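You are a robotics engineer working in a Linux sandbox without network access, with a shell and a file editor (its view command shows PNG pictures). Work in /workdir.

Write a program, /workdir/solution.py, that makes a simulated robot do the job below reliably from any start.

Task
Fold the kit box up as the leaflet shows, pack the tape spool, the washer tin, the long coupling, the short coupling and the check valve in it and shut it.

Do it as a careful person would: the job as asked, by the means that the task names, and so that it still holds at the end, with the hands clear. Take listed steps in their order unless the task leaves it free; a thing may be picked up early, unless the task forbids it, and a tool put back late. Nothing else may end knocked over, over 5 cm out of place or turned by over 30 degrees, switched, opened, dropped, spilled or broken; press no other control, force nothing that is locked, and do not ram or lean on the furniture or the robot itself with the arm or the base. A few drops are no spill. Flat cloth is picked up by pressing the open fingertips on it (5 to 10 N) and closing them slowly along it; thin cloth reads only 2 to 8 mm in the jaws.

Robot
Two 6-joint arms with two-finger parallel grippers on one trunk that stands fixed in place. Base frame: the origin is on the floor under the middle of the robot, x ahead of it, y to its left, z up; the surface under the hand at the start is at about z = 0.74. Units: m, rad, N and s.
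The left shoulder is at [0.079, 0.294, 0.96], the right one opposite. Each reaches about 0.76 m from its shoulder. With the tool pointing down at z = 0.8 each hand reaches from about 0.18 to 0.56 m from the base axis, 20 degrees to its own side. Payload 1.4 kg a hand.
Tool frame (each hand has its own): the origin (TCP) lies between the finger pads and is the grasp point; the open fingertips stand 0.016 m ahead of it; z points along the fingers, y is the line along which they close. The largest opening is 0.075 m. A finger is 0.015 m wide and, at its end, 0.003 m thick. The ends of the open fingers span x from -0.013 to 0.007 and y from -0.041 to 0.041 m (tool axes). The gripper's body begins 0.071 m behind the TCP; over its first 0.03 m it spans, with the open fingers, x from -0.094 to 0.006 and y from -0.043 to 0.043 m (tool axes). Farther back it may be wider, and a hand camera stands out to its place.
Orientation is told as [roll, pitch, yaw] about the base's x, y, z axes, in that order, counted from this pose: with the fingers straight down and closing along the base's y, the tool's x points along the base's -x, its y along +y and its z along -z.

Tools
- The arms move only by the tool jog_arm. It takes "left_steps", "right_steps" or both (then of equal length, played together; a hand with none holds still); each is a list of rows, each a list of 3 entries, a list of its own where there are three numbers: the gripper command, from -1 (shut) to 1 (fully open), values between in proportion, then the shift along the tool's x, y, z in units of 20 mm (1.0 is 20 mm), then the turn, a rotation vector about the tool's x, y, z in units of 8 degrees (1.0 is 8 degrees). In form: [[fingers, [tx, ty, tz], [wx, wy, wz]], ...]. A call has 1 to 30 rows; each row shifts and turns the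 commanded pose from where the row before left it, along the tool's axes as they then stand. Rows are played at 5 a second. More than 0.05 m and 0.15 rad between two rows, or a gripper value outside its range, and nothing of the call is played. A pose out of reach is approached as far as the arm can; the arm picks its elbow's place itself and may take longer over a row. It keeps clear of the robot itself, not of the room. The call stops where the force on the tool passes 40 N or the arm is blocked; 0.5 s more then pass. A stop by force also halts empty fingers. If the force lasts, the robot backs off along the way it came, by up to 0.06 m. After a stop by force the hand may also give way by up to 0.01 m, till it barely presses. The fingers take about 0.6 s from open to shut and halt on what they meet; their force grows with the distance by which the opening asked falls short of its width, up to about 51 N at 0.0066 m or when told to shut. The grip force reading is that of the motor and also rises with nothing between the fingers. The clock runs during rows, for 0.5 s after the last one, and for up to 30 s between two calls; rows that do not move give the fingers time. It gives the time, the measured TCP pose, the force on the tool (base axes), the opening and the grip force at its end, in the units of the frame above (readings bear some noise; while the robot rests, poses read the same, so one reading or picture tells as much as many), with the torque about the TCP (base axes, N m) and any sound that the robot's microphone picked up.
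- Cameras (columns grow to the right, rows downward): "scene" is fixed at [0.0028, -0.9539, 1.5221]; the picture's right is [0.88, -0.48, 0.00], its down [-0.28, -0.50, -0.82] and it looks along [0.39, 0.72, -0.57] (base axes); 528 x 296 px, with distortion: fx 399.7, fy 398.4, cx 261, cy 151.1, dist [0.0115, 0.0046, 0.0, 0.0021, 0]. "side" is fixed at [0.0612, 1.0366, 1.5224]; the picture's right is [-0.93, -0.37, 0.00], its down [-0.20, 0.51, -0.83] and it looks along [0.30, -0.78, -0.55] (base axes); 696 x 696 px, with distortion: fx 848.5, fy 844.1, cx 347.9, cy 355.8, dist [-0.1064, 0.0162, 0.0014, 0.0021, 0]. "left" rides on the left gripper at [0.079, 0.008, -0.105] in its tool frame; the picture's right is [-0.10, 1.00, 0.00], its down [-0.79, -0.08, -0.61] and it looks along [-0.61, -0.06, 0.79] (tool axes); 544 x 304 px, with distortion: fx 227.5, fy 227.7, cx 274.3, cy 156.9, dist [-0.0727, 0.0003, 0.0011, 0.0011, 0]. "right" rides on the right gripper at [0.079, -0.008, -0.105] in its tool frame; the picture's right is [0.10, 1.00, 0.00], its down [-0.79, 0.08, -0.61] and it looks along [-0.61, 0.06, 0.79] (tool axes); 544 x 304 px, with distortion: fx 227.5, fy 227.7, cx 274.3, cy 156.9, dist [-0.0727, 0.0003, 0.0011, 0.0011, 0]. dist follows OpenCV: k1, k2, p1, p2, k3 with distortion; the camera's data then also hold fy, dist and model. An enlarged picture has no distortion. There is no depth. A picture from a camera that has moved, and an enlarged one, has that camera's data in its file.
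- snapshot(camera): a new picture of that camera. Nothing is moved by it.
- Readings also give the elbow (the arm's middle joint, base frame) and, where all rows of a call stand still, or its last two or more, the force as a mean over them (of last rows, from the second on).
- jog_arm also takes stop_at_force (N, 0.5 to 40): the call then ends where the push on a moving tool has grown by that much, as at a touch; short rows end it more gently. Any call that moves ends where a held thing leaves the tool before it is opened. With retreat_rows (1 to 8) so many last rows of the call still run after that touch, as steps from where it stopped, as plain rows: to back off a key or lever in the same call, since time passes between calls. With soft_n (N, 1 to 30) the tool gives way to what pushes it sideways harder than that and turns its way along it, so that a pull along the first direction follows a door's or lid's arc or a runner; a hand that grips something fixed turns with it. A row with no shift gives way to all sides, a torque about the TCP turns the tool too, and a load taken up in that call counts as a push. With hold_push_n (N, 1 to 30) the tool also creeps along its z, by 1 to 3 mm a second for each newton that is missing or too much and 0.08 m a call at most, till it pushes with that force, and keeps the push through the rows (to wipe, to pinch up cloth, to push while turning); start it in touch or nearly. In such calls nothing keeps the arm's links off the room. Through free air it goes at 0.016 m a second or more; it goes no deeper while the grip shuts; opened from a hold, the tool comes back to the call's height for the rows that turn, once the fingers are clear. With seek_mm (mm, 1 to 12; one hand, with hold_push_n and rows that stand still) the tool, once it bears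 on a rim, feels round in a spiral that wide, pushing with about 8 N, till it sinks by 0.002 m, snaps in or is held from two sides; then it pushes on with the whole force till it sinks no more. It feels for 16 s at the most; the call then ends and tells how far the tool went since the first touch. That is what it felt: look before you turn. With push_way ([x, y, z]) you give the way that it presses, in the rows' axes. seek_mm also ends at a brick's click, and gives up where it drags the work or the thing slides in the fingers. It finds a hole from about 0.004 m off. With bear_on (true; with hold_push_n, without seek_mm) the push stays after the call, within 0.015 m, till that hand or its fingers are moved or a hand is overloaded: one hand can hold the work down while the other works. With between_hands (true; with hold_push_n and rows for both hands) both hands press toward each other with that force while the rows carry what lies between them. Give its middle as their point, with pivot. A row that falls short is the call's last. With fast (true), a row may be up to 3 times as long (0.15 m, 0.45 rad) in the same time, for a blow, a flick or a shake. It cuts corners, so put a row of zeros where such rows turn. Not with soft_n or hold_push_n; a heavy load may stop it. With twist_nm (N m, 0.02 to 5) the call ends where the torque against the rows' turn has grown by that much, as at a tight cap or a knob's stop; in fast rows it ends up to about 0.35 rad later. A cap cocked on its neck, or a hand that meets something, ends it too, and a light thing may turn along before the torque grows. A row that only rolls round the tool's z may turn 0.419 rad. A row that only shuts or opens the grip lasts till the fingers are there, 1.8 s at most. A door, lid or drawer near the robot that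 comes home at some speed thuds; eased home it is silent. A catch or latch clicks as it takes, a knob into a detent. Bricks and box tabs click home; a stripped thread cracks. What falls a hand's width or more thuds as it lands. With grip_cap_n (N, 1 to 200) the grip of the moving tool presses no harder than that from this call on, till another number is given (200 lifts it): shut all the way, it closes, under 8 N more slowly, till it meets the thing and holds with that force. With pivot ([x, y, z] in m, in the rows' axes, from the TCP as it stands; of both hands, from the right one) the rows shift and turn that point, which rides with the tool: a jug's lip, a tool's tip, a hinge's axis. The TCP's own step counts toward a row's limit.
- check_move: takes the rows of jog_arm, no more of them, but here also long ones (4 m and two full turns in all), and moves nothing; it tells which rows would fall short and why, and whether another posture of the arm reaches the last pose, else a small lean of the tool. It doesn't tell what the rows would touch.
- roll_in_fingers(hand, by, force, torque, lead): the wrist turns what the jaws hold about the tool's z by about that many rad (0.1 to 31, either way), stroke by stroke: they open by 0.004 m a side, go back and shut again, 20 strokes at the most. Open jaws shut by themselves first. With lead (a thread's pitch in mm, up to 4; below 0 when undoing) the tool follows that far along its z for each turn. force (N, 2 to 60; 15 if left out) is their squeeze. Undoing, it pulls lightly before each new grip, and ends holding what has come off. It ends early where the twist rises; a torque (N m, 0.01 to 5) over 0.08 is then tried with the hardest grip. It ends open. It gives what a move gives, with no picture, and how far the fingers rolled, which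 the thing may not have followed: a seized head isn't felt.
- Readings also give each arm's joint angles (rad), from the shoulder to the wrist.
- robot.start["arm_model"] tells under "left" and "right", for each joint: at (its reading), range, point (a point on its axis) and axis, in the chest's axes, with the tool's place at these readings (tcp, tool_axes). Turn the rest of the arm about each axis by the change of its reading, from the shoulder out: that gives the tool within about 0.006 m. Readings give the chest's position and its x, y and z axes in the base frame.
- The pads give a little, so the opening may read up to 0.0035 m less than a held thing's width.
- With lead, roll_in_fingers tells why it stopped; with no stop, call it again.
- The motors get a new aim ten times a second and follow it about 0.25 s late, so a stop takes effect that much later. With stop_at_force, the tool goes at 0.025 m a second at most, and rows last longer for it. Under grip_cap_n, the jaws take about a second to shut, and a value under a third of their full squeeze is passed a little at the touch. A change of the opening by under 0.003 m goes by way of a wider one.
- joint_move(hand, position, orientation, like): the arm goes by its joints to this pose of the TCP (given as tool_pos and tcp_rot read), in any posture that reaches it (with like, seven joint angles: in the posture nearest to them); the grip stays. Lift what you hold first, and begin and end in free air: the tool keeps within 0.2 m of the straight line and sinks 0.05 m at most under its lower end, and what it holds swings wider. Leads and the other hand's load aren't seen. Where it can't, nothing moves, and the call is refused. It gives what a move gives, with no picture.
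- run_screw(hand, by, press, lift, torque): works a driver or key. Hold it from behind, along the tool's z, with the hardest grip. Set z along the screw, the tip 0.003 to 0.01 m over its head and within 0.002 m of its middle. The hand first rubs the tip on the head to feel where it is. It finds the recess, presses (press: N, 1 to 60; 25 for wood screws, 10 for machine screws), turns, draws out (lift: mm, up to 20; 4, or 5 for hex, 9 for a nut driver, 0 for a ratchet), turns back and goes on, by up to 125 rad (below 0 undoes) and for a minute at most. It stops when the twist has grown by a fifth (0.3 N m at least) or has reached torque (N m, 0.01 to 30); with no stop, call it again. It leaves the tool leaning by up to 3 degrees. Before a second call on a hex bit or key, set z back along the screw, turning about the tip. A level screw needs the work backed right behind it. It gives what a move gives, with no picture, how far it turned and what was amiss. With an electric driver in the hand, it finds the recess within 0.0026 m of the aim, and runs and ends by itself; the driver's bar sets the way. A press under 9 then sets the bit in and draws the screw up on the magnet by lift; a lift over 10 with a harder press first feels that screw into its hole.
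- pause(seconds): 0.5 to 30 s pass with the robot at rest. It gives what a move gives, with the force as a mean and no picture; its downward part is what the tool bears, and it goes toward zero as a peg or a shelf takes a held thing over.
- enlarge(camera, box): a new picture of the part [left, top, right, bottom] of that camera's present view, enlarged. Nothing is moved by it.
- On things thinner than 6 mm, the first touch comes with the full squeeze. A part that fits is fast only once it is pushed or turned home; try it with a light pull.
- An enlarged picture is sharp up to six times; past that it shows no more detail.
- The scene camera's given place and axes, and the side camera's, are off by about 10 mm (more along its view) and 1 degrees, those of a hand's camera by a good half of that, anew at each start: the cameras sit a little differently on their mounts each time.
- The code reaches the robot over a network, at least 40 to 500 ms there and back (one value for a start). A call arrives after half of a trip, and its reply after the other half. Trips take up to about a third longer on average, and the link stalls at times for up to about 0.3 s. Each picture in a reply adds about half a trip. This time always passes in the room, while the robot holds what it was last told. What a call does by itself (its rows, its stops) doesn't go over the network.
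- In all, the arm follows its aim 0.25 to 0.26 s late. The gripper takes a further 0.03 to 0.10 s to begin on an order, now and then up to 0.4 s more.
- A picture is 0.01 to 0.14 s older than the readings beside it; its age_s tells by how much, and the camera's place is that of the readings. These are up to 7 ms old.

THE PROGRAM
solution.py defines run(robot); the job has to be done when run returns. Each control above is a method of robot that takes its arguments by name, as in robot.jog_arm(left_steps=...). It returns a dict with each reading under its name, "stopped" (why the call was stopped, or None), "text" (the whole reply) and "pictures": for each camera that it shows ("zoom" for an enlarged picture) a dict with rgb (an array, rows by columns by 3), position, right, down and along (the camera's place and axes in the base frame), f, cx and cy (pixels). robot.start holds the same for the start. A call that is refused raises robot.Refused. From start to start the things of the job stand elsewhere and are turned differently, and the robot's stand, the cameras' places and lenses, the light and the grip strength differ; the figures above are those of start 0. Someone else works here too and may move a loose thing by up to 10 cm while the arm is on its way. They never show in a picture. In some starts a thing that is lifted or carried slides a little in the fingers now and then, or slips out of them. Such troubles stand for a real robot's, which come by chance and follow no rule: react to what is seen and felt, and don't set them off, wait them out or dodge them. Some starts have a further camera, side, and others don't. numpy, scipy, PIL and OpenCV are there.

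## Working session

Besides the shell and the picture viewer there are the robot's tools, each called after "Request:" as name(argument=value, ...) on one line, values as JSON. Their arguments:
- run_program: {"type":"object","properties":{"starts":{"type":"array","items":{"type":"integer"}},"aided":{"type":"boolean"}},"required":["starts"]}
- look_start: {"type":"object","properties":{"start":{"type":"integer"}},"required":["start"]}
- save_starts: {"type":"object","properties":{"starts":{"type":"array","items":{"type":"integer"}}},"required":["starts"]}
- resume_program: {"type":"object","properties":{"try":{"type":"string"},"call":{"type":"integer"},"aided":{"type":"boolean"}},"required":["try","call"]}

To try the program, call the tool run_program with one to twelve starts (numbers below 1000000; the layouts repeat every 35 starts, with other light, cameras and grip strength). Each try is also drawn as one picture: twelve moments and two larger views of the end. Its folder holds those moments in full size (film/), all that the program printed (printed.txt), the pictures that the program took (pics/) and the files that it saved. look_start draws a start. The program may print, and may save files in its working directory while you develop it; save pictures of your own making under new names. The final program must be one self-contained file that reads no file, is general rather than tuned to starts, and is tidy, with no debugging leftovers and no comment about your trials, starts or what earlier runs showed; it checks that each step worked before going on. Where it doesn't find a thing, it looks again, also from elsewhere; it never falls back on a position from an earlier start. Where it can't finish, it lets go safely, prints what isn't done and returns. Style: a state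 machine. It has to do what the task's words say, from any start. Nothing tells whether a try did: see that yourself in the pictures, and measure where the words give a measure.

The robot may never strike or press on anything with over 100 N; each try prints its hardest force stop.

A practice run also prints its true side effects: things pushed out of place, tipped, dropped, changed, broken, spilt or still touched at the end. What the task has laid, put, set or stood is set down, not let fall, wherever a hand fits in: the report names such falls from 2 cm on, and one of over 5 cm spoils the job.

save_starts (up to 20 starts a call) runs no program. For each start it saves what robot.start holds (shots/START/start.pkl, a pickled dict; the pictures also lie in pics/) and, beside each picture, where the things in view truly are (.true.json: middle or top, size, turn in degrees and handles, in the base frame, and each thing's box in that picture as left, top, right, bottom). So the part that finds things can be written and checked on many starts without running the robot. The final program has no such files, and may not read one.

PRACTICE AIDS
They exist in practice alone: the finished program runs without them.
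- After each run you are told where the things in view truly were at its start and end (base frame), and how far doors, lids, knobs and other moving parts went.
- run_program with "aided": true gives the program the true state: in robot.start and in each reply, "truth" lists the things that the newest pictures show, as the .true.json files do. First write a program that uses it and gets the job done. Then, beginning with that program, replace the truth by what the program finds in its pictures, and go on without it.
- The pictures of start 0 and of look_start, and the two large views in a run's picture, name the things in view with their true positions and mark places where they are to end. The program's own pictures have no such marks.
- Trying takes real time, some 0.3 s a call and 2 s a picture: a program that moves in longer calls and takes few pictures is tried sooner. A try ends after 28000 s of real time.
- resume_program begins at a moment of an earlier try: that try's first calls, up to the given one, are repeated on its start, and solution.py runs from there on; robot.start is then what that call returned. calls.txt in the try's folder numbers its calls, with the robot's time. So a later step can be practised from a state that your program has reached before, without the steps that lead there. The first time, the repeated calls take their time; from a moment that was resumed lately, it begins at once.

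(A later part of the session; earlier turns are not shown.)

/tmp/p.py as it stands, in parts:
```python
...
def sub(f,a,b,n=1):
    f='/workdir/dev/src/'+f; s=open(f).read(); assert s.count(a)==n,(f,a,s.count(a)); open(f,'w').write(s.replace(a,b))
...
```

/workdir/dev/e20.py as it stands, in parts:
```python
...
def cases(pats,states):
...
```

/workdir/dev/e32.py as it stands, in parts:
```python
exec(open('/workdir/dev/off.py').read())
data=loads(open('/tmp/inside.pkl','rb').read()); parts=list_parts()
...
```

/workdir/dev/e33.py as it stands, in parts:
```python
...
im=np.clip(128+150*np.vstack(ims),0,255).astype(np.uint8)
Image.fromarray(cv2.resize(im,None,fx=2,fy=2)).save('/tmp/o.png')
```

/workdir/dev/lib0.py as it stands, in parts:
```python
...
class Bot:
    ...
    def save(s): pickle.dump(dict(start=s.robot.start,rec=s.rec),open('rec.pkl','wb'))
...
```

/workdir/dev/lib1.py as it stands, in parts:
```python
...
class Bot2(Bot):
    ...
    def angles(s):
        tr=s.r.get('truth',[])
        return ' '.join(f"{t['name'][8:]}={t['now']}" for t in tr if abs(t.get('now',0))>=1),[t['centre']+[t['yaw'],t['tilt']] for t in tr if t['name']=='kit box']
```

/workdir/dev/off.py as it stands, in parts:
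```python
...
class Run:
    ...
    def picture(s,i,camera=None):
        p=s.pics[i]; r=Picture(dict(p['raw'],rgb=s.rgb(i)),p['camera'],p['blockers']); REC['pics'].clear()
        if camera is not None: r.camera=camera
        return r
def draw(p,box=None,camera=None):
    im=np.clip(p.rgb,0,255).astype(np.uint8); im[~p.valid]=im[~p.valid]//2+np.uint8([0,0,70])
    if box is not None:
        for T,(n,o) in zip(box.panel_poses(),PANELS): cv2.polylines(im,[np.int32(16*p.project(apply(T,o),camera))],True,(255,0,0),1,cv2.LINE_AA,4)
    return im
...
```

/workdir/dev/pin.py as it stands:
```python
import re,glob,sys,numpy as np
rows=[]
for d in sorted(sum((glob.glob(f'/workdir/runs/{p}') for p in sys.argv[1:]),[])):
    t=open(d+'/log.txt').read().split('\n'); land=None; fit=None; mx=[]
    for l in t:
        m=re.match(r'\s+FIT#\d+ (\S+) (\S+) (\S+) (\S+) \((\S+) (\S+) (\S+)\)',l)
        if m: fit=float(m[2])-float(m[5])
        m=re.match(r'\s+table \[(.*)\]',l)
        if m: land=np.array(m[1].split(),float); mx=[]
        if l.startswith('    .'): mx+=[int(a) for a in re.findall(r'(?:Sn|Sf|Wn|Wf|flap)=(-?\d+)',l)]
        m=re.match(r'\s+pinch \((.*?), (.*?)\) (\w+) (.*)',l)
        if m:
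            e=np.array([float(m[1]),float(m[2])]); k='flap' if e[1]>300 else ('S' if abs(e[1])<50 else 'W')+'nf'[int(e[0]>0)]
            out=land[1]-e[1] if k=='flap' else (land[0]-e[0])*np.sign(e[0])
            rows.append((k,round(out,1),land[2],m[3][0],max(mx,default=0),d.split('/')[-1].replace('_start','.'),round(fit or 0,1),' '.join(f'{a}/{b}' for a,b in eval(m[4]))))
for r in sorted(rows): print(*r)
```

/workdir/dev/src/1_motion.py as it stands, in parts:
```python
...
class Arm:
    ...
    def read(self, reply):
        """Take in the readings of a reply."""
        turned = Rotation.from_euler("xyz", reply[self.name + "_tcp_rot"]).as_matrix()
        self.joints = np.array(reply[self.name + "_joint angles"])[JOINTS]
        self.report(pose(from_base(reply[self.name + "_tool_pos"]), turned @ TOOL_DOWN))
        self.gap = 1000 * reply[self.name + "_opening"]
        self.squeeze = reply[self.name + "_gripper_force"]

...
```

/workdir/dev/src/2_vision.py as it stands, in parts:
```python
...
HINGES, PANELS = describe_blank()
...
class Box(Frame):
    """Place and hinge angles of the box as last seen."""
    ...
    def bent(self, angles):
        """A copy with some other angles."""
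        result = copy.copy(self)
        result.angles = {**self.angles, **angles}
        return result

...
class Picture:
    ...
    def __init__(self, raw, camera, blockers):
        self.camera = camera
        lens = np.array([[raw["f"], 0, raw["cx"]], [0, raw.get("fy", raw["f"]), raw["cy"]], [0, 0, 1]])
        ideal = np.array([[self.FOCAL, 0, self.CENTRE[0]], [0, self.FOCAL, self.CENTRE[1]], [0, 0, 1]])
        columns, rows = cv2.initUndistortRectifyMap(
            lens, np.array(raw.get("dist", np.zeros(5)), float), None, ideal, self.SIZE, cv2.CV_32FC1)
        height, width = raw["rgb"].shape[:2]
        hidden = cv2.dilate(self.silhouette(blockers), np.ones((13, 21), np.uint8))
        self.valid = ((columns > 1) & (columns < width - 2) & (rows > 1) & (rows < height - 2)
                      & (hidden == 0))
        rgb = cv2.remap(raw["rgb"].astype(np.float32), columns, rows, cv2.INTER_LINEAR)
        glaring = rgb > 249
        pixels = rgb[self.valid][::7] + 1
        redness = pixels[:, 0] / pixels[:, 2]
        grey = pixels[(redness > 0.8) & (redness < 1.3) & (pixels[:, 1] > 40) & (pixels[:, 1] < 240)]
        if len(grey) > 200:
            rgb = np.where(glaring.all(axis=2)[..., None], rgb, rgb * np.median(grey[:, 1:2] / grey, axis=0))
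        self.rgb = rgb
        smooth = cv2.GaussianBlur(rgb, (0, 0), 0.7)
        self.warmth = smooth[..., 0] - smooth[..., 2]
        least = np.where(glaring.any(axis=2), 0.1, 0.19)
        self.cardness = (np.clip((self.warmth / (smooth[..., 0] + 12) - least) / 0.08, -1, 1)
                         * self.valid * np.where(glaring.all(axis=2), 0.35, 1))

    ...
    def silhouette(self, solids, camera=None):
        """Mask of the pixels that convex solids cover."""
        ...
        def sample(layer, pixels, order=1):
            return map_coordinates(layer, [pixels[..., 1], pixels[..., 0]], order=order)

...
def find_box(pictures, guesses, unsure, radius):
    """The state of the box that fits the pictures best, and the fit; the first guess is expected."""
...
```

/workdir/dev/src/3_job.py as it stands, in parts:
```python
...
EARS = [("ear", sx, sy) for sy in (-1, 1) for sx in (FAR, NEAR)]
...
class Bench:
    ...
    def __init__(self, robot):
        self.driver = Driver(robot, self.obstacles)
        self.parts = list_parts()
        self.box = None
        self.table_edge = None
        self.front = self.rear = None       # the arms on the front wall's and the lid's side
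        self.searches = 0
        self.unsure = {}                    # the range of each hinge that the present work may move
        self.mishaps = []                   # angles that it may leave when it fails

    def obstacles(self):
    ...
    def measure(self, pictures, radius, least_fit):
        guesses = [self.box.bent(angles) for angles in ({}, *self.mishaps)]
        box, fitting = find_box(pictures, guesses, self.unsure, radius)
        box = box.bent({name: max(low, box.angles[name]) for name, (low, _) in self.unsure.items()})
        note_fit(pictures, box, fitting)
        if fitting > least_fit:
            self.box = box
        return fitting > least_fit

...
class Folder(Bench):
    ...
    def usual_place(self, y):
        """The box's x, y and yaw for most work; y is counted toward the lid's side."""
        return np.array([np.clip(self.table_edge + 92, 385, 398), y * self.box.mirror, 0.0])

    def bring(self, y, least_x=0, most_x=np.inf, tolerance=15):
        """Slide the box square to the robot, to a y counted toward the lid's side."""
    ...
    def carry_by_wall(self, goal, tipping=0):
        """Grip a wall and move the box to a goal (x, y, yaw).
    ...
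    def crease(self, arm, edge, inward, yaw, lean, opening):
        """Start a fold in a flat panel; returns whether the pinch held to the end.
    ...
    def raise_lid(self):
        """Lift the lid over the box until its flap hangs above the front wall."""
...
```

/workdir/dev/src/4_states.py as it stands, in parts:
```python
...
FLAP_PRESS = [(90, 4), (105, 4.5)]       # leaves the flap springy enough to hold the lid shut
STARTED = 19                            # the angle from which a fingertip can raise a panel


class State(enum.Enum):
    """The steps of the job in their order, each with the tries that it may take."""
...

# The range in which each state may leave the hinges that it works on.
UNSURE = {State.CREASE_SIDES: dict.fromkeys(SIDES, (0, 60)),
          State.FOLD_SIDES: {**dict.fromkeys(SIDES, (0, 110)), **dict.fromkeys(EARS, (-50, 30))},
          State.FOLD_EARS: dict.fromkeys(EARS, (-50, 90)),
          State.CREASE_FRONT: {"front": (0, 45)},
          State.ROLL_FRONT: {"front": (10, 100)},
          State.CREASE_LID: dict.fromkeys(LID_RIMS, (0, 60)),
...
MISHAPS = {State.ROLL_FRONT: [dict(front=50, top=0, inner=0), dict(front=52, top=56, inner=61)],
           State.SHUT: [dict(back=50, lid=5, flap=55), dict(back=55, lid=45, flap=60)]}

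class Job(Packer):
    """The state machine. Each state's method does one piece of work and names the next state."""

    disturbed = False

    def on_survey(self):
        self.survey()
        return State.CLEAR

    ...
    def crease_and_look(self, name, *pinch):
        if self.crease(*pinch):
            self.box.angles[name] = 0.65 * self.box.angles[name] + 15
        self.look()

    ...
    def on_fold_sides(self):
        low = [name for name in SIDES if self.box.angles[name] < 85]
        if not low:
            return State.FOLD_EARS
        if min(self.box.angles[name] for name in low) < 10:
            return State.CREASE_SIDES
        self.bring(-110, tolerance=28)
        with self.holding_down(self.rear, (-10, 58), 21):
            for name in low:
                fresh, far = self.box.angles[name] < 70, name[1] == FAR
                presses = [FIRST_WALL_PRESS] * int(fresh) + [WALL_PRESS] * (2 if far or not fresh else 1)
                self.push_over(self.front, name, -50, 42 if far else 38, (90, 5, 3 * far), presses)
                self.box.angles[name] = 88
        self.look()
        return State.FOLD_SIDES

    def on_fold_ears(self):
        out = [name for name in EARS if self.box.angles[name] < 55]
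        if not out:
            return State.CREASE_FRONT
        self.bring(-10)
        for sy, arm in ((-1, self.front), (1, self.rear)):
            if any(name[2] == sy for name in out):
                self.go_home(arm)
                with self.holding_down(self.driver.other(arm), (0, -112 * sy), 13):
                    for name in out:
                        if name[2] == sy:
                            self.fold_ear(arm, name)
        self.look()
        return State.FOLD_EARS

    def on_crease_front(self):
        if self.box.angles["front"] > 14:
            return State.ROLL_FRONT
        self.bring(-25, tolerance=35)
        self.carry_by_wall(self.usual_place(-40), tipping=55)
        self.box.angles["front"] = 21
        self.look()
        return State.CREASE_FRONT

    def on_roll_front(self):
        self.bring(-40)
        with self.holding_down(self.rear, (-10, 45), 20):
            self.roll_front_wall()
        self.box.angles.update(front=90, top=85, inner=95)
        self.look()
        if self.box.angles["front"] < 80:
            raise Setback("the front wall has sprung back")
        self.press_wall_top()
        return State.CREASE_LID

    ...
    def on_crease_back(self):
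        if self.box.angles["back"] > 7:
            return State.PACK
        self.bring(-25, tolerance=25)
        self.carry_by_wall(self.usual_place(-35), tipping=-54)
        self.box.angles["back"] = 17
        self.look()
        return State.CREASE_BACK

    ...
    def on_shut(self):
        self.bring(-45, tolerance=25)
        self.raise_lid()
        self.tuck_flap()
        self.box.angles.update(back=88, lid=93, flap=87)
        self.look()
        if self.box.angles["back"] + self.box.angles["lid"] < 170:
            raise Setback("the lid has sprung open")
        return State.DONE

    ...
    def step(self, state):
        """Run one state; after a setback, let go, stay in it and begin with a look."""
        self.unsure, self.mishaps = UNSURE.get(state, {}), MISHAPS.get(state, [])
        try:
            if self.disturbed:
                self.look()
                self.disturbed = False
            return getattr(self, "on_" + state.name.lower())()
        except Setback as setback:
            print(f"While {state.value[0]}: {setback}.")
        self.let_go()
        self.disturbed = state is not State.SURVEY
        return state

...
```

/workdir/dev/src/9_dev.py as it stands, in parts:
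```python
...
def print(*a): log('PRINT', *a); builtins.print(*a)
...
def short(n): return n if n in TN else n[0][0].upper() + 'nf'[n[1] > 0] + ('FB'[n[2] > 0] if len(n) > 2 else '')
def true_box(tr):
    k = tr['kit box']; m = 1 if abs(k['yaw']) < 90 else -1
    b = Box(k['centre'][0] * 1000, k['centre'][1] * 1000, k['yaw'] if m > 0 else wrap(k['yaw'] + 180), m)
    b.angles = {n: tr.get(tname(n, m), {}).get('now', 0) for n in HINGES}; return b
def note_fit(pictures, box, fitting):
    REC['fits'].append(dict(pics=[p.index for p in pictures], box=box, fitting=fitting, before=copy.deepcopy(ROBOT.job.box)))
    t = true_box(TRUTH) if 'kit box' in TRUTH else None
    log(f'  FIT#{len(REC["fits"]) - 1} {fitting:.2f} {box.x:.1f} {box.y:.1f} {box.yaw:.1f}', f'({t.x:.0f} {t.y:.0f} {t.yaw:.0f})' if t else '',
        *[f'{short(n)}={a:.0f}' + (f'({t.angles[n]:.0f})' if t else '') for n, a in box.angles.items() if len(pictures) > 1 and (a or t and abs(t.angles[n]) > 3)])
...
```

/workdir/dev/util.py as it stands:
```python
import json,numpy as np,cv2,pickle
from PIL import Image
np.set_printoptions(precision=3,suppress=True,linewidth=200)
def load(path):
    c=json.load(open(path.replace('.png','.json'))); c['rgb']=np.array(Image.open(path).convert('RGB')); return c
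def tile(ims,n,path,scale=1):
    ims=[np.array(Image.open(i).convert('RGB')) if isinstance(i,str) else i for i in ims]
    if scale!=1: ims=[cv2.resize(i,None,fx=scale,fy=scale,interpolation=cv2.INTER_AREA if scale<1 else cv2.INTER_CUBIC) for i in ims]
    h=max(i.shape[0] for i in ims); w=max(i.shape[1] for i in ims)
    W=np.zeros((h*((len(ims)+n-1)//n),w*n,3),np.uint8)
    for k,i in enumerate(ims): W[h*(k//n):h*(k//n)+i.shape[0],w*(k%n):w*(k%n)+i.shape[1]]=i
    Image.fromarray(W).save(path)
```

```bash
cd /workdir; sed -n 155,366p dev/src/2_vision.py
```

```text
    def agreement(self, solids):
        """Card pixels less other pixels within the solids' silhouette."""
        return float(self.cardness[self.silhouette(solids) > 0].sum())

    def match_edges(self, box, camera, reach):
        """Pair samples of the box's outline with card edges up to `reach` pixels away.

        Returns their panels, points on the panels, pixels and normals, and the number in view.
        """
        def sample(layer, pixels, order=1):
            return map_coordinates(layer, [pixels[..., 1], pixels[..., 0]], order=order)

        poses = box.panel_poses()[EDGE_PANELS]
        points, faces = carry(poses, EDGE_POINTS), poses[:, :3, 2]
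        pixels = self.project(points, camera)
        along = self.project(carry(poses, EDGE_POINTS + EDGE_DIRECTIONS), camera) - pixels
        normals = along[:, ::-1] * (1, -1) / (np.linalg.norm(along, axis=1)[:, None] + 1e-9)
        inward = self.project(carry(poses, PANEL_MIDDLES[EDGE_PANELS]), camera) - pixels
        normals *= np.where((normals * inward).sum(axis=1) > 0, -1, 1)[:, None]
        facing = np.sign(((camera[:3, 3] - points) * faces).sum(axis=1))[:, None] * CARD / 2
        bulge = ((self.project(points + faces * facing, camera) - pixels) * normals).sum(axis=1)[:, None]
        beyond = pixels + normals * np.abs(bulge)
        pixels = pixels + normals * np.maximum(bulge, 0)
        covered, valid = self.silhouette(box.solids(), camera), self.valid.view(np.uint8)
        visible = (points - camera[:3, 3]) @ camera[:3, 2] > 40
        for distance in (2, 4.5):
            visible &= sample(covered, beyond + distance * normals, 0) == 0
        for distance in (-3, 3):
            visible &= sample(valid, pixels + distance * normals, 0) > 0
        steps = np.arange(-reach - 3, reach + 3.01, 0.25)
        lines = pixels[:, None] + normals[:, None] * steps[:, None]
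        warmth, cardness = sample(self.warmth, lines), sample(self.cardness, lines)
        drop = ((warmth[:, 8:-16] - warmth[:, 16:-8])
                * (cardness[:, 4:-20] > 0.3) * (cardness[:, 24:] < -0.3))
        found = visible & (drop.max(axis=1) > 8)
        pixels = pixels + normals * steps[12:-12][drop.argmax(axis=1)][:, None]
        local = EDGE_POINTS + UP * facing * (bulge > 0)
        return EDGE_PANELS[found], local[found], pixels[found], normals[found], visible.sum()


def carry(poses, points):
    """Each point by its own pose."""
    return np.einsum("nij,nj->ni", poses[:, :3, :3], points) + poses[:, :3, 3]


def fit_edges(pictures, layout, values, expected, spread, reaches):
    """Adjust values until the box and cameras of layout(values) fit the card's edges.

    Returns the values, their information matrix and the share of the outline that fits.
    """
    def misses(trial):
        box, cameras = layout(trial)
        poses = box.panel_poses()
        return np.concatenate([
            ((picture.project(carry(poses[panels], points), camera) - pixels) * normals).sum(axis=1)
            for picture, camera, (panels, points, pixels, normals, _)
            in zip(pictures, cameras, matches)])

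    spread = np.asarray(spread, float)
    for reach in reaches:
        box, cameras = layout(values)
        matches = [picture.match_edges(box, camera, reach)
                   for picture, camera in zip(pictures, cameras)]
        for _ in range(2):
            miss = misses(values)
            slopes = np.transpose([misses(values + step) - miss
                                   for step in np.diag(spread / 1000)]) * 1000
            change = np.zeros(len(values))
            for _ in range(6):
                weights = 1 / (1 + ((miss + slopes @ change) / (reach / 4)) ** 2)
                information = slopes.T @ (slopes * weights[:, None]) + np.eye(len(values))
                change = -np.linalg.solve(
                    information, slopes.T @ (weights * miss) + (values - expected) / spread)
            values = values + change * spread
    fitting = np.exp(-(misses(values) / 1.5) ** 2).sum() / max(40, sum(match[-1] for match in matches))
    return values, information / np.outer(spread, spread), fitting


def locate_camera(picture, box):
    """Camera pose from which the box looks as in the picture, its information, and the fit."""
    values, information, fitting = fit_edges(
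        [picture], lambda six: (box, [picture.camera @ nudge(six)]), np.zeros(6), 0,
        [20] * 3 + [0.1] * 3, (30, 20, 12, 6, 3, 2))
    return picture.camera @ nudge(values), information, fitting


def search_blank(picture):
    """The likeliest places of the flat blank, one for each way round."""
    cell = 5
    xs, ys = np.arange(-150, 1000, cell), np.arange(-750, 750, cell)
    chart = picture.overhead(picture.cardness, xs, ys, CARD)
    guesses = []
    for mirror in (1, -1):
        scored = []
        for yaw in range(-90, 90, 4):
            template = np.zeros((141, 141), np.float32)
            for solid in Box(0, 0, yaw, mirror).solids():
                outline = np.int32(16 * (solid[:, 1::-1] / cell + 70))
                cv2.fillConvexPoly(template, cv2.convexHull(outline), 1, shift=4)
            _, score, _, (column, row) = cv2.minMaxLoc(cv2.matchTemplate(chart, template, cv2.TM_CCORR))
            scored.append((score, xs[row + 70], ys[column + 70], yaw, mirror))
        guesses.append(Box(*max(scored)[1:]))
    return guesses


def search_box(pictures, box, unsure, radius):
    """The box, moved by up to `radius`, as it covers the most card, and how much that is.

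    `unsure` gives the range of each hinge whose angle is to be found.
    """
    def agreement(values):
        solids = box.changed(names, values).solids()
        return (sum(picture.agreement(solids) for picture in pictures)
                - np.abs(values - expected)[3:].sum())

    names = list(unsure)
    expected = np.array([box.x, box.y, box.yaw] + [box.angles[name] for name in names], float)
    units, shifts = np.eye(len(expected)), np.arange(-radius, radius + 1, 40)
    best = max((expected + x * units[0] + y * units[1] for x in shifts for y in shifts), key=agreement)
    for stride in (20, 8, 3):
        for i, name in enumerate(names, 3):
            angles = np.arange(unsure[name][0], unsure[name][1] + 1, 5)
            best = max([best] + [best + (angle - best[i]) * units[i] for angle in angles], key=agreement)
        steps = [sign * stride * units[i] / (1, 1, 3)[i] for i in range(3) for sign in (1, -1)]
        for _ in range(12):
            previous, best = best, max([best] + [best + step for step in steps], key=agreement)
            if best is previous:
                break
    return box.changed(names, best), agreement(best)


def fit_box(pictures, box, doubts, leeway=30):
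    """The box fitted to the card's edges, and the fit; `doubts` says how far angles may be off."""
    def layout(values):
        wobbles = values[3 + len(names):].reshape(-1, 2)
        return (box.changed(names, values),
                [picture.camera @ nudge((0, 0, 0, *wobble, 0))
                 for picture, wobble in zip(pictures, wobbles)])

    names, still = list(doubts), [0] * 2 * len(pictures)
    expected = np.array([box.x, box.y, box.yaw] + [box.angles[name] for name in names] + still, float)
    spread = [leeway, leeway, leeway / 3, *doubts.values()] + [0.001] * len(still)
    values, _, fitting = fit_edges(pictures, layout, expected, expected, spread, (8, 5, 3, 2))
    return box.changed(names, values), fitting


def find_box(pictures, guesses, unsure, radius):
    """The state of the box that fits the pictures best, and the fit; the first guess is expected."""
    def fitted(box):
        doubts = {name: 3 for name in HINGES if box.angles[name]}
        return fit_box(pictures, box, {**doubts, **dict.fromkeys(unsure, 10)})

    def better(old, new):
        return new if new[1] > old[1] + 0.005 else old

    rough, _ = max((search_box(pictures, guess, unsure, radius) for guess in guesses),
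                   key=lambda found: found[1])
    best = better(fitted(search_box(pictures, guesses[0], {}, radius)[0]), fitted(rough))
    for name, source in itertools.product(unsure, (rough, guesses[0])):
        if abs(source.angles[name] - best[0].angles[name]) > 7:
            best = better(best, fitted(best[0].bent({name: source.angles[name]})))
    return best


def calibrate(arms, views):
    """Fit each arm's joint offsets, footing and camera mount to views of the flat blank.

    A view is (arm, joint readings, blank, camera pose that fits this blank, its information).
    Returns the blank at its fitted place, each view's misfit and the largest correction, both
    in standard deviations.
    """
    def adopt(scaled):
        values = usual + scaled * spread
        for arm, (offsets, footing, mount) in zip(arms, values[:36].reshape(2, 3, 6)):
            arm.offsets, arm.footing = offsets, nudge(footing)
            arm.mount = arm.stated_mount @ nudge(mount)
        return first.changed([], values[36:])

    def misfits(scaled):
        place = adopt(scaled).transform
        rows = [whiten @ difference(place @ relative, arm.true_pose(joints) @ arm.mount)
                for arm, joints, relative, whiten in fixed]
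        # The world's axes are tied to the readings straight ahead of each shoulder.
        rows += [np.ravel([(arm.true_pose(joints) - arm.forward(joints)[0])[:3, 3] / 3
                           for joints in ahead]) for arm in arms]
        return np.array(rows)

    ahead = [arms[0].solve(pose((x, arms[0].points[0, 1], 60), TOOL_DOWN))[0] for x in (300, 450)]
    jitter = np.diag([0.5] * 3 + [0.002] * 3) ** 2
    fixed = [(arm, joints, inverse(blank.transform) @ camera,
              np.linalg.cholesky(np.linalg.inv(np.linalg.inv(information) + jitter)).T)
             for arm, joints, blank, camera, information in views]
    first = views[0][2]
    usual = np.concatenate([np.r_[np.zeros(8), -5, 0.003 * arm.side, -0.019, np.zeros(7)] for arm in arms]
                           + [(first.x, first.y, first.yaw)])
    spread = np.array(([0.04] * 6 + [10, 8, 5, 0.004, 0.004, 0.01] + [5] * 3 + [0.01] * 3) * 2
                      + [100, 100, 30])
    scaled = np.zeros(len(usual))
    for _ in range(3):
        miss = misfits(scaled).ravel()
        slopes = np.transpose([misfits(scaled + step / 1000).ravel() - miss
                               for step in np.eye(len(scaled))]) * 1000
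        change, weights = None, np.ones(len(miss))
        for _ in range(8):
            change = -np.linalg.solve(slopes.T @ (slopes * weights[:, None]) + np.eye(len(scaled)),
                                      slopes.T @ (weights * miss) + scaled)
            weights = np.repeat(1 / (1 + ((miss + slopes @ change).reshape(-1, 6) ** 2).mean(axis=1) / 3), 6)
        scaled = scaled + change
    return adopt(scaled), np.abs(misfits(scaled)[:len(views)]).max(axis=1), np.abs(scaled).max()
```

```bash
cd /workdir; cat > dev/e34.py <<'E'
exec(open('/workdir/dev/off.py').read())
R=Run(sys.argv[1]); rows=[]
for k in map(int,sys.argv[2:]):
    f=R.rec['fits'][k]; row=[]
    for i in f['pics'][:2]:
        p=R.picture(i); row.append(draw(p,f['box']))
    p=R.picture(f['pics'][-1]); row.append(np.repeat(np.uint8(127+127*p.cardness)[...,None],3,2))
    rows.append(np.hstack(row))
Image.fromarray(np.vstack(rows)).save('/tmp/o.png')
E
python dev/e34.py 068_start7 23 28
```

```text
(no output)
```

View /tmp/o.png

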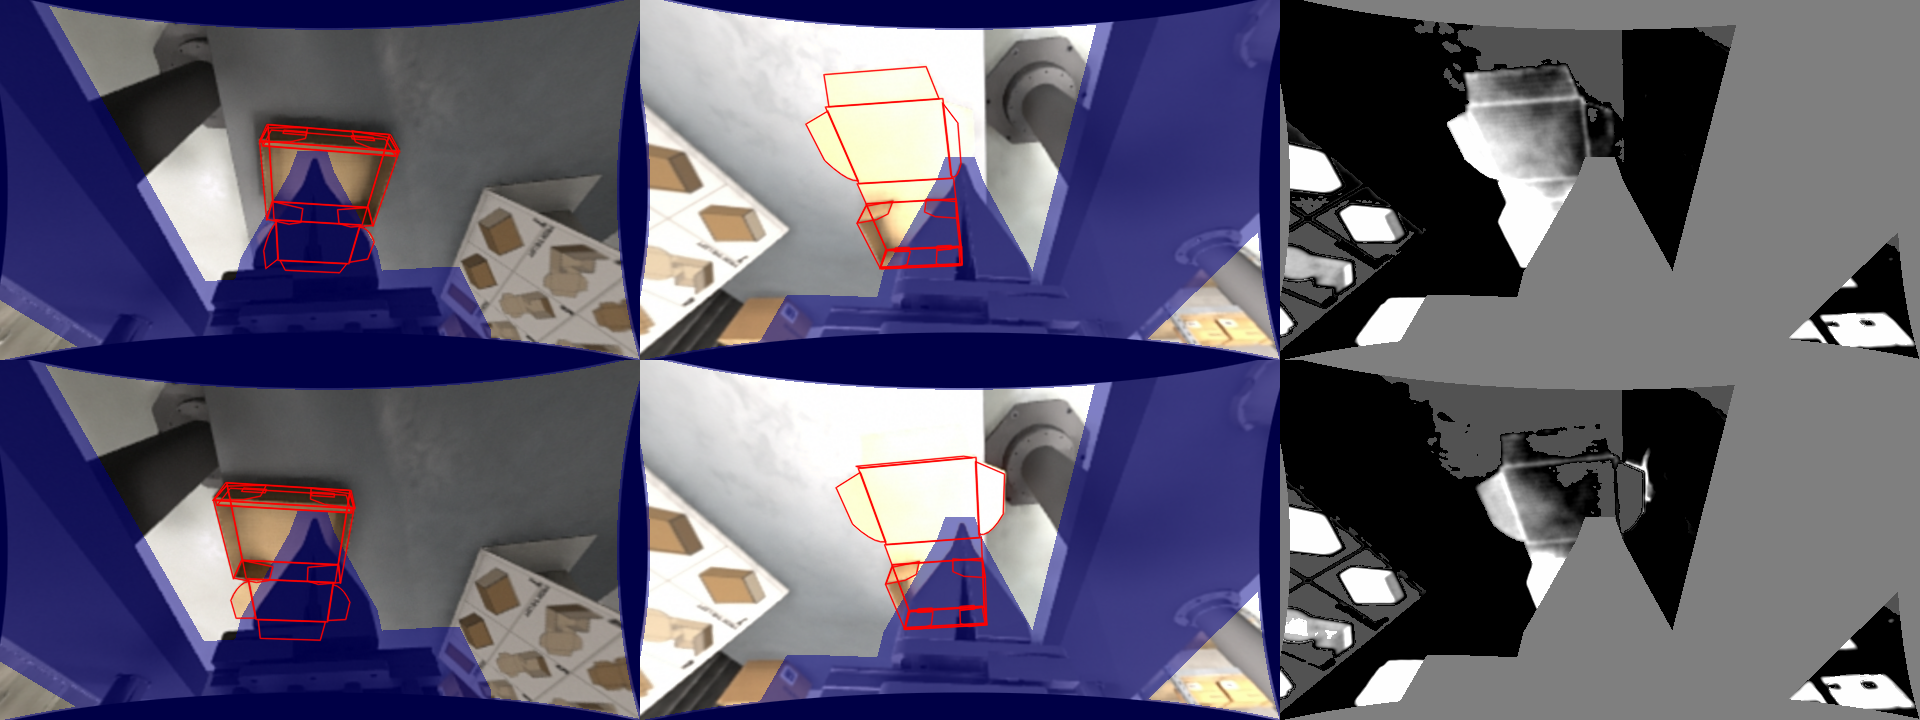

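```bash
cd /workdir; cat dev/e21.py; cat dev/p.py; cat dev/build.py; cat dev/dry.py
```

```text
import sys; __name__='x'
exec(open('/workdir/dev/e20.py').read())
import time; T=time.time(); n=0; E=[]; last=None
for name,i,R,f,st in cases(sys.argv[1].split(','),sys.argv[2].split(',')):
    t=true_box(R.pics[f['pics'][-1]]['truth']); un=UNSURE[st]; P=[R.picture(k) for k in f['pics']]
    b,ft=find_box(P,[f['before']],un,0); n+=1
    e=max(abs(b.angles[n]-t.angles[n]) for n in un); E.append(e)
    A=lambda b:[round(b.angles[n]) for n in un]
    if e>float(sys.argv[3]) or ft<0.7: print(name,i,'true',A(t),'before',A(f['before']),'got',A(b),round(ft,2),round(b.x-t.x,1))
print(n,(time.time()-T)/n,np.percentile(E,[50,75,90,97]))
import re
def sub(f,a,b,n=1):
    f='/workdir/dev/src/'+f; s=open(f).read(); assert s.count(a)==n,(f,a,s.count(a)); open(f,'w').write(s.replace(a,b))
M,V,P,J,S='1_motion.py','2_vision.py','2b_parts.py','3_job.py','4_states.py'
"""build.py [STOP_STATE|-] [run_dir_prefix call]  -> solution.py (dev build)"""
import sys,glob,base64
a=sys.argv[1:]; st=None
if len(a)>2:
    d=glob.glob(f'/workdir/runs/{a[1]}*')[0]; st=base64.b64encode(open(f'{d}/state_{a[2]}.pkl','rb').read()).decode(); print(d)
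src=''.join(open(f).read() for f in sorted(glob.glob('/workdir/dev/src/*.py')))+f'\nSTATE={st!r}\nSTOP={a[0] if a else None!r}\n'
compile(src,'s','exec'); open('/workdir/solution.py','w').write(src)
"""kinematic dry run: python dev/dry.py start edge [verbose]"""
import sys; sys.path.insert(0,'/workdir/dev')
exec(open('/workdir/dev/off.py').read())
import hand as H
from scipy.spatial import ConvexHull
Job.step=_step
def truth_of(s):
    tr={}
    for f in glob.glob(f'/workdir/shots/{s}/pics/*.true.json'):
        j=json.load(open(f))
        for t in (j if isinstance(j,list) else j['things']): tr[t['name']]=t
    return tr
class Fake:
    class Refused(Exception): pass
PATH={}; WORST={}; ROWS={}; CUR=[None]
_lead=Arm.lead
def lead(s,j,w): PATH.setdefault(s,[]).append((s.true_pose(j),s.opening,j)); return _lead(s,j,w)
Arm.lead=lead
def who():
    n=[f.name for f in traceback.extract_stack() if f.name not in ('who','note','play','move','mv','go','settle','__enter__','__exit__')]
    return n[-2]+'>'+n[-1]
def note(kind,v,extra=''):
    k=(CUR[0],who(),kind)
    if k not in WORST or v<WORST[k][0]: WORST[k]=(round(v),extra)
def m(T): T=T.copy(); T[:3,3]/=1000; return T
_move=Driver.move
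def mv(s,ways,*a,**k):
    PATH.clear(); _move(s,ways,*a,**k)
    P={arm:PATH.get(arm) or [(arm.target,arm.opening,arm.wanted)] for arm in s.arms}
    free=who().endswith('travel')
    for i in range(max(map(len,P.values()))):
        (A,wa,ja),(B,wb,jb)=[P[arm][min(i,len(P[arm])-1)] for arm in s.arms]
        if np.linalg.norm((A-B)[:3,3])<420:
            g=H.gap(m(A),round(wa/10)*10,m(B),round(wb/10)*10)
            if g[0]<14: note('hands',g[0],g[1:])
        for arm,T,w,j in zip(s.arms,(A,B),(wa,wb),(ja,jb)):
            if arm not in ways: continue
            hs=hand_hulls(w); c=apply(T,np.vstack(hs))
            x=c[c[:,2]<200,0].min(initial=999)
            if x<176: note('trunk',x)
            z=apply(T,np.vstack(hs[-4:]))[:,2].min()
            if z<6: note('table',z)
            l=min((j-arm.limits[:,0]).min(),(arm.limits[:,1]-j).min())
            if l<0.04: note('limit',l*1000,(arm.name,j.round(2)))
            if c[:,0].max()>590 and CUR[0] not in('CLEAR','PACK'): note('far',-c[:,0].max())
            if free and JOB.box is not None and c[:,2].min()<230:
                e=carry(JOB.box.panel_poses()[EDGE_PANELS],EDGE_POINTS)
                d=H.cloud(round(w/10)*10)[2].query(apply(inverse(T),e)/1000,distance_upper_bound=.03)[0].min()*1000
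                if d<14: note('box',d,(arm.name,T[:3,3].round()))
                for p in JOB.parts:
                    if p.place is not None:
                        d=H.cloud(round(w/10)*10)[2].query(apply(inverse(T),[(*p.place,p.height)])/1000,distance_upper_bound=.05)[0].min()*1000
                        if d<20: note('part',d,p.name)
Driver.move=mv
def play(s,plans,count,grip):
    ROWS[CUR[0]]=ROWS.get(CUR[0],0)+count*.2+.9
    for arm,rows in plans.items():
        last=arm.command
        for c,o in rows[:count]:
            six=difference(last,c); last=c
            assert np.linalg.norm(six[:3])<49.9 and np.linalg.norm(six[3:])<.1499
        arm.command=last; arm.joints=arm.wanted; arm.tool=arm.target; arm.reported=arm.forward(arm.joints)[0]
        w=who(); arm.squeeze=10
        arm.gap=max(arm.opening,45 if w.endswith('>crease') else 30 if 'pick' in w or 'transfer' in w else 8.5 if 'raise_lid' in w or CUR[0]=='CREASE_BACK' and 'bring' not in w else 2.2 if 'ear' in w or 'by_wall' in w else 0)
        if 'pick' in w and 'valve' in JOB.cur.name: arm.gap=19
    s.clicks=2
Driver.play=play
class DryJob(Job):
    def survey(s):
        s.box=None
        for arm in s.driver.arms: s.go_home(arm)
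        for arm in s.driver.arms:
            list(s.view_table(arm)); s.box=true_box(TR); n=len(list(s.view_blank(arm))); s.go_home(arm)
            if n<9: print('views',n)
        s.rear,s.front=s.driver.arms[::s.box.mirror]; s.table_edge=EDGE
        for p in s.parts: p.sure=True; p.place=1000*np.array(TR[p.name]['centre'][:2])
        if os.environ.get('TIN'): s.parts[1].place=np.array(eval(os.environ['TIN']),float)
    def measure(s,*a,**k):
        if CUR[0]=='CREASE_SIDES': pass
        return True
    def glance(s,arm): pass
    def shows_inside(s,*a): return True
    def see_close(s,arm,part): s.cur=part; return True
    def pull_closer(s,arm,part): super().pull_closer(arm,part); print('pulled',part.name,part.place)
    def step(s,state):
        CUR[0]=state.name
        try: return getattr(s,'on_'+state.name.lower())()
        except Setback as e: print('SETBACK',state.name,e,[f.name+':'+str(f.lineno) for f in traceback.extract_tb(e.__traceback__)][1:5]); return State.DONE
Driver.photograph=lambda s,arm:None
def log(*a): pass
class Patch:
    in_view=False
    def __init__(s,*a): pass
for spec in sys.argv[1:]:
    S,EDGE=map(int,spec.split(':')); TR=truth_of(S); WORST.clear(); ROWS.clear()
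    r=Fake(); r.start=pickle.load(open(f'/workdir/shots/{S}/start.pkl','rb')); t=time.time()
    print('=====',spec); JOB=DryJob(r); JOB.work()
    for k,v in WORST.items(): print('  ',*k,*v)
    print('  sim s',round(sum(ROWS.values())),{k[:9]:round(v) for k,v in ROWS.items()} if spec==sys.argv[1] else '','real',round(time.time()-t))
```

```bash
cd /workdir; cp -r dev/src /tmp/src_068; python - <<'E'
exec(open('/workdir/dev/p.py').read())
s=open('/workdir/dev/src/4_states.py').read()
a=s.index('# The range in which each state'); b=s.index('class Job(Packer)')
open('/workdir/dev/src/4_states.py','w').write(s[:a]+s[b:])
sub(S,'''        if self.crease(*pinch):
            self.box.angles[name] = 0.65 * self.box.angles[name] + 15
''','''        expected = 0.65 * self.box.angles[name] + 15
        self.unsure = {name: (0, expected + 15)}
        if self.crease(*pinch):
            self.box.angles[name] = expected
''')
sub(S,'''            for name in low:
                fresh, far''','''            for name in low:
                self.unsure |= {name: (0, 110)} | {ear: (-50, 30) for ear in EARS if ear[1] == name[1]}
                fresh, far''')
sub(S,'''                        if name[2] == sy:
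''','''                        if name[2] == sy:
                            self.unsure[name] = -50, 90
''')
sub(S,'''        self.carry_by_wall(self.usual_place(-40), tipping=55)
''','''        self.unsure = {"front": (0, 45)}
        self.carry_by_wall(self.usual_place(-40), tipping=55)
''')
sub(S,'''        self.bring(-40)
''','''        self.bring(-40)
        self.unsure = {"front": (10, 100)}
        self.mishaps = [dict(front=50, top=0, inner=0), dict(front=52, top=56, inner=61), ROLLED]
''')
sub(S,'''        self.box.angles.update(front=90, top=85, inner=95)''','''        self.box.angles.update(ROLLED)''')
sub(S,'''can raise a panel
''','''can raise a panel
ROLLED = dict(front=90, top=85, inner=95)
SHUT = dict(back=88, lid=93, flap=87)
''')
sub(S,'''            for name in low:
                if name == "flap":''','''            for name in low:
                self.unsure[name] = 0, 110
                if name == "flap":''')
sub(S,'''        self.carry_by_wall(self.usual_place(-35), tipping=-54)''','''        self.unsure = {"back": (0, 40)}
        self.carry_by_wall(self.usual_place(-35), tipping=-54)''')
sub(S,'''        self.raise_lid()
''','''        self.unsure = {"lid": (0, 95), "back": (0, 95)}
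        self.mishaps = [dict(back=50, lid=5, flap=55), dict(back=55, lid=45, flap=55),
                        dict(back=88, lid=55, flap=55), SHUT]
        self.raise_lid()
''')
sub(S,'''        self.box.angles.update(back=88, lid=93, flap=87)''','''        self.box.angles.update(SHUT)''')
sub(S,'''        self.unsure, self.mishaps = UNSURE.get(state, {}), MISHAPS.get(state, [])
''','')
sub(J,'''        self.unsure = {}                    # the range of each hinge that the present work may move
        self.mishaps = []                   # angles that it may leave when it fails
''','''        self.unsure = {}                    # the range of each hinge worked on since the last look
        self.mishaps = []                   # other sets of angles that this work may have left
''')
sub(J,'''        box = box.bent({name: max(low, box.angles[name]) for name, (low, _) in self.unsure.items()})''',
'''        box = box.bent({name: np.clip(box.angles[name], *limits) for name, limits in self.unsure.items()})''')
sub(J,'''            self.box = box
        return fitting''','''            self.box, self.unsure, self.mishaps = box, {}, []
        return fitting''')
sub(V,'''        least = np.where(glaring.any(axis=2), 0.1, 0.19)
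''','''        self.glare = glaring.any(axis=2) & (self.warmth < 30)       # card and table look alike there
        least = np.where(glaring.any(axis=2), 0.1, 0.19)
''')
sub(V,'''                         * self.valid * np.where(glaring.all(axis=2), 0.35, 1))''','''                         * self.valid * np.where(self.glare, 0.35, 1))''')
sub(V,'''        return float(self.cardness[self.silhouette(solids) > 0].sum())''','''        return float(self.cardness[self.silhouette(solids) > self.glare].sum())''')
sub(V,'''        steps = np.arange(-reach - 3''','''        visible &= sample(self.glare.view(np.uint8), pixels - (reach + 1) * normals, 0) == 0
        steps = np.arange(-reach - 3''')
sub('9_dev.py','''before=copy.deepcopy(ROBOT.job.box))''','''before=copy.deepcopy(ROBOT.job.box), unsure=dict(ROBOT.job.unsure), mishaps=ROBOT.job.mishaps)''')
E
python --version; cat dev/e20.py | head -20; python dev/pin.py '068*' | tail -15
```

```text
Python 3.13.15
exec(open('/workdir/dev/off.py').read())
def cases(pats,states):
    for d in sorted(sum((glob.glob('/workdir/runs/'+p) for p in pats),[])):
        R=Run(d.split('/')[-1]); st=None
        for l in open(d+'/log.txt'):
            if l.startswith('=='): st=l.split()[1]
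            m=re.match(r'\s+FIT#(\d+)',l)
            if m and st in states:
                f=R.rec['fits'][int(m[1])]
                if len(f['pics'])==2: yield d.split('_')[-1],int(m[1]),R,f,State[st]
if __name__=='__main__':
  for name,i,R,f,st in cases(['066*'],('CREASE_SIDES','CREASE_LID')):
    t=true_box(R.pics[f['pics'][-1]]['truth']); un=UNSURE[st]; b=f['box']
    e=max(abs(b.angles[n]-t.angles[n]) for n in un)
    if e>5.5:
        P=[R.picture(k) for k in f['pics']]
        g=search_box(P,f['before'],{},0)[0]; g,ft=fit_box(P,g,[n for n in HINGES if g.angles[n]])
        h=search_box(P,f['before'].bent({n:t.angles[n] for n in un}),{},0)[0]; h,ht=fit_box(P,h,[n for n in HINGES if h.angles[n]])
        A=lambda b:[round(b.angles[n]) for n in un]
        print(name,i,'true',A(t),'before',A(f['before']),'got',A(b),round(f['fitting'],2),'| unsearched',A(g),round(ft,2),'| fromtrue',A(h),round(ht,2))
flap 3.0 -3.7 T 40 068.11 -1.2 49/16 49/15 48/13 45/10 40/12 40/12 40/11
flap 3.2 -3.1 T 58 068.4 -1.4 45/13 40/14 39/15 39/14 39/15 38/15 38/14
flap 3.2 -0.9 T 40 068.15 -0.7 49/15 49/14 48/10 44/12 40/16 40/15 40/14
flap 3.3 -5.2 T 58 068.3 -0.2 40/16 40/15 39/13 39/11 39/10 38/14 38/11
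flap 3.3 -3.2 T 58 068.12 0 42/13 40/15 39/13 39/14 39/13 38/14 38/12
flap 3.3 -1.6 T 57 068.10 0.8 48/14 41/6 39/12 39/13 39/15 38/14 38/15
flap 3.4 -3.2 T 40 068.12 0.1 48/14 48/13 48/14 40/8 40/14 40/14 40/14
flap 3.5 -5.6 T 41 068.3 -0.1 44/10 42/14 42/12 42/11 40/18 39/16 39/16
flap 3.5 -2.7 T 57 068.5 -0.1 45/9 40/12 40/10 39/14 39/12 39/11 38/15
flap 3.5 -0.9 T 56 068.15 -0.4 47/14 46/14 46/10 39/14 39/13 38/14 38/13
flap 3.7 -1.3 T 40 068.10 0.5 50/14 49/13 49/14 45/12 40/13 40/13 40/12
flap 4.0 -2.4 T 39 068.9 -0.7 48/10 48/16 47/13 47/10 40/16 39/16 39/15
flap 4.2 -4.0 T 40 068.8 1.0 48/13 48/14 47/14 44/8 40/14 40/13 39/14
flap 4.2 -3.6 T 57 068.8 2.1 44/12 40/13 40/14 39/13 39/14 38/14 38/12
flap 4.5 -2.1 T 56 068.14 0.7 46/13 46/14 42/10 39/13 39/14 38/14 38/13
```

```bash
cd /workdir; cat > dev/e35.py <<'E'
import sys; __name__='x'
exec(open('/workdir/dev/e20.py').read())
last=None; E=[]
for name,i,R,f,st in cases(sys.argv[1].split(','),[s.name for s in State]):
    t=true_box(R.pics[f['pics'][-1]]['truth']); P=[R.picture(k) for k in f['pics']]
    if last is None or last[0]!=name: last=(name,Box())
    un={n:(0,t.angles[n]+15) if st.name.startswith('CREASE') else (-50,90) if n in EARS else (0,110) for n in HINGES if abs(t.angles[n]-last[1].angles[n])>6 and n not in('top','inner')}; last=(name,t)
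    b,ft=find_box(P,[f['before'].bent({n:a*(abs(a)>4) for n,a in t.angles.items()})],un,0)
    e=max(abs(b.angles[n]-t.angles[n]) for n in HINGES); E.append(e)
    A=lambda b:[round(b.angles[n]) for n in un]
    if e>float(sys.argv[2]) or ft<0.7: print(name,i,st.name,[short(n) for n in un],'true',A(t),'got',A(b),round(e),round(ft,2),round(f['fitting'],2),round(b.x-t.x,1),round(b.y-t.y,1))
print(np.percentile(E,[50,75,90,97]))
E
python dev/e35.py '068_start7' 0 & python dev/e35.py '068_start11,068_start14' 6 > /tmp/b.txt; wait; cat /tmp/b.txt;  python dev/pin.py '068*' | grep -v flap | awk '{print $1,$5}' | sort | uniq -c | awk '{printf "%s:%s(%s) ",$2,$3,$1}'
```

```text
start7 1 CREASE_SIDES [] true [] got [] 0 0.88 0.83 -2.5 0.4
start7 3 CREASE_SIDES ['Sn'] true [12] got [14] 2 0.85 0.82 -2.0 0.1
start7 4 CREASE_SIDES [] true [] got [] 1 0.89 0.76 -2.7 1.1
start7 6 CREASE_SIDES ['Sn'] true [23] got [22] 1 0.84 0.78 -1.5 1.3
start7 7 CREASE_SIDES [] true [] got [] 0 0.87 0.69 -1.7 1.5
start7 9 CREASE_SIDES [] true [] got [] 1 0.79 0.66 -2.6 1.4
start7 11 CREASE_SIDES [] true [] got [] 2 0.79 0.72 -2.0 1.9
start7 13 CREASE_SIDES ['Sf'] true [15] got [15] 1 0.84 0.74 -1.9 1.0
start7 15 CREASE_SIDES ['Sf'] true [25] got [23] 3 0.83 0.74 -1.6 0.6
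start7 16 FOLD_SIDES [] true [] got [] 3 0.87 0.68 -1.9 1.0
start7 17 FOLD_SIDES ['Sn', 'EnF', 'EnB', 'Sf', 'EfF', 'EfB'] true [89, -40, -40, 90, -38, -38] got [88, -40, -37, 89, -39, -35] 3 0.82 0.7 -2.2 1.1
start7 18 FOLD_EARS [] true [] got [] 3 0.83 0.71 -2.1 1.5
start7 19 FOLD_EARS ['EnF', 'EnB', 'EfF', 'EfB'] true [82, 82, 79, 80] got [84, 82, 82, 78] 3 0.81 0.6 -2.3 -0.0
start7 21 CREASE_FRONT ['front'] true [18] got [17] 1 0.92 0.72 -1.8 -1.0
start7 22 ROLL_FRONT ['front', 'EnF', 'Sf', 'EfF'] true [90, 90, 90, 90] got [94, 88, 90, 85] 5 0.81 0.69 -1.4 1.5
start7 23 CREASE_LID [] true [] got [] 2 0.82 0.7 -2.1 -0.4
start7 25 CREASE_LID ['Wn'] true [15] got [15] 2 0.86 0.78 -2.1 -1.4
start7 26 CREASE_LID [] true [] got [] 2 0.77 0.68 -1.8 0.8
start7 28 CREASE_LID ['Wf'] true [15] got [9] 6 0.84 0.66 -1.7 -0.0
start7 29 CREASE_LID [] true [] got [] 2 0.8 0.67 -1.9 -0.3
start7 31 CREASE_LID ['Wn'] true [25] got [25] 2 0.83 0.7 -2.4 -0.4
start7 32 CREASE_LID [] true [] got [] 2 0.8 0.67 -1.3 0.4
start7 34 CREASE_LID ['Wf'] true [24] got [16] 8 0.84 0.67 -1.5 0.8
start7 36 CREASE_LID ['Wf'] true [32] got [23] 9 0.86 0.62 -1.6 0.2
start7 37 FOLD_LID ['Wn', 'Wf'] true [92, 61] got [90, 63] 2 0.85 0.68 -2.0 0.2
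start7 38 FOLD_LID ['Wf'] true [93] got [94] 3 0.83 0.67 -1.8 0.9
start7 39 CREASE_BACK ['back'] true [15] got [14] 2 0.84 0.7 -2.9 -0.3
start7 40 CHECK [] true [] got [] 3 0.82 0.66 -2.0 -0.1
start7 41 SHUT ['back', 'lid', 'EnB', 'EfB'] true [90, 51, 90, 90] got [43, 56, 90, 90] 47 0.81 0.81 -2.7 0.4
start7 42 SHUT ['back'] true [50] got [50] 2 0.81 0.75 -1.9 -0.0
start7 43 SHUT [] true [] got [] 4 0.79 0.81 -1.1 0.8
start7 44 SHUT ['back', 'flap'] true [11, 59] got [7, 60] 5 0.8 0.6 -0.7 0.4
start7 46 SHUT ['lid', 'flap'] true [41, 52] got [43, 61] 9 0.83 0.76 -2.5 -0.3
start7 47 SHUT [] true [] got [] 4 0.81 0.81 -2.4 -0.6
start7 48 SHUT [] true [] got [] 3 0.81 0.8 -2.6 0.3
[2.3 3.5 6.9 9.2]
start11 34 CREASE_BACK ['back'] true [44] got [14] 30 0.89 0.89 -1.3 -0.6
start11 36 SHUT ['back', 'lid', 'flap', 'EnB', 'EfB'] true [88, 94, 86, 90, 90] got [111, 92, 91, 77, 91] 24 0.88 0.86 -1.8 -0.4
start14 30 CREASE_BACK ['back'] true [45] got [14] 31 0.89 0.88 -0.5 -0.0
start14 32 SHUT ['back', 'lid', 'flap', 'EnB', 'EfB'] true [88, 95, 85, 90, 90] got [88, 100, 85, 90, 82] 8 0.86 0.85 -0.9 -0.1
[ 1.4  2.2  3.1 27.3]
Sf:0(1) Sf:12(3) Sf:13(1) Sf:19(2) Sf:20(1) Sf:26(1) Sf:40(6) Sf:42(2) Sf:43(2) Sf:45(1) Sf:48(1) Sf:54(2) Sf:55(2) Sf:56(5) Sf:57(1) Sf:59(2) Sf:6(1) Sn:38(2) Sn:39(7) Sn:40(3) Sn:50(1) Sn:52(4) Sn:53(4) Sn:54(3) Wf:12(1) Wf:19(1) Wf:26(1) Wf:33(2) Wf:40(5) Wf:41(2) Wf:43(1) Wf:45(1) Wf:47(1) Wf:50(2) Wf:53(1) Wf:56(5) Wf:57(1) Wf:58(2) Wf:60(1) Wf:66(1) Wn:14(1) Wn:26(1) Wn:33(1) Wn:40(7) Wn:41(3) Wn:49(1) Wn:52(1) Wn:56(3) Wn:57(7) Wn:63(1) 
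```

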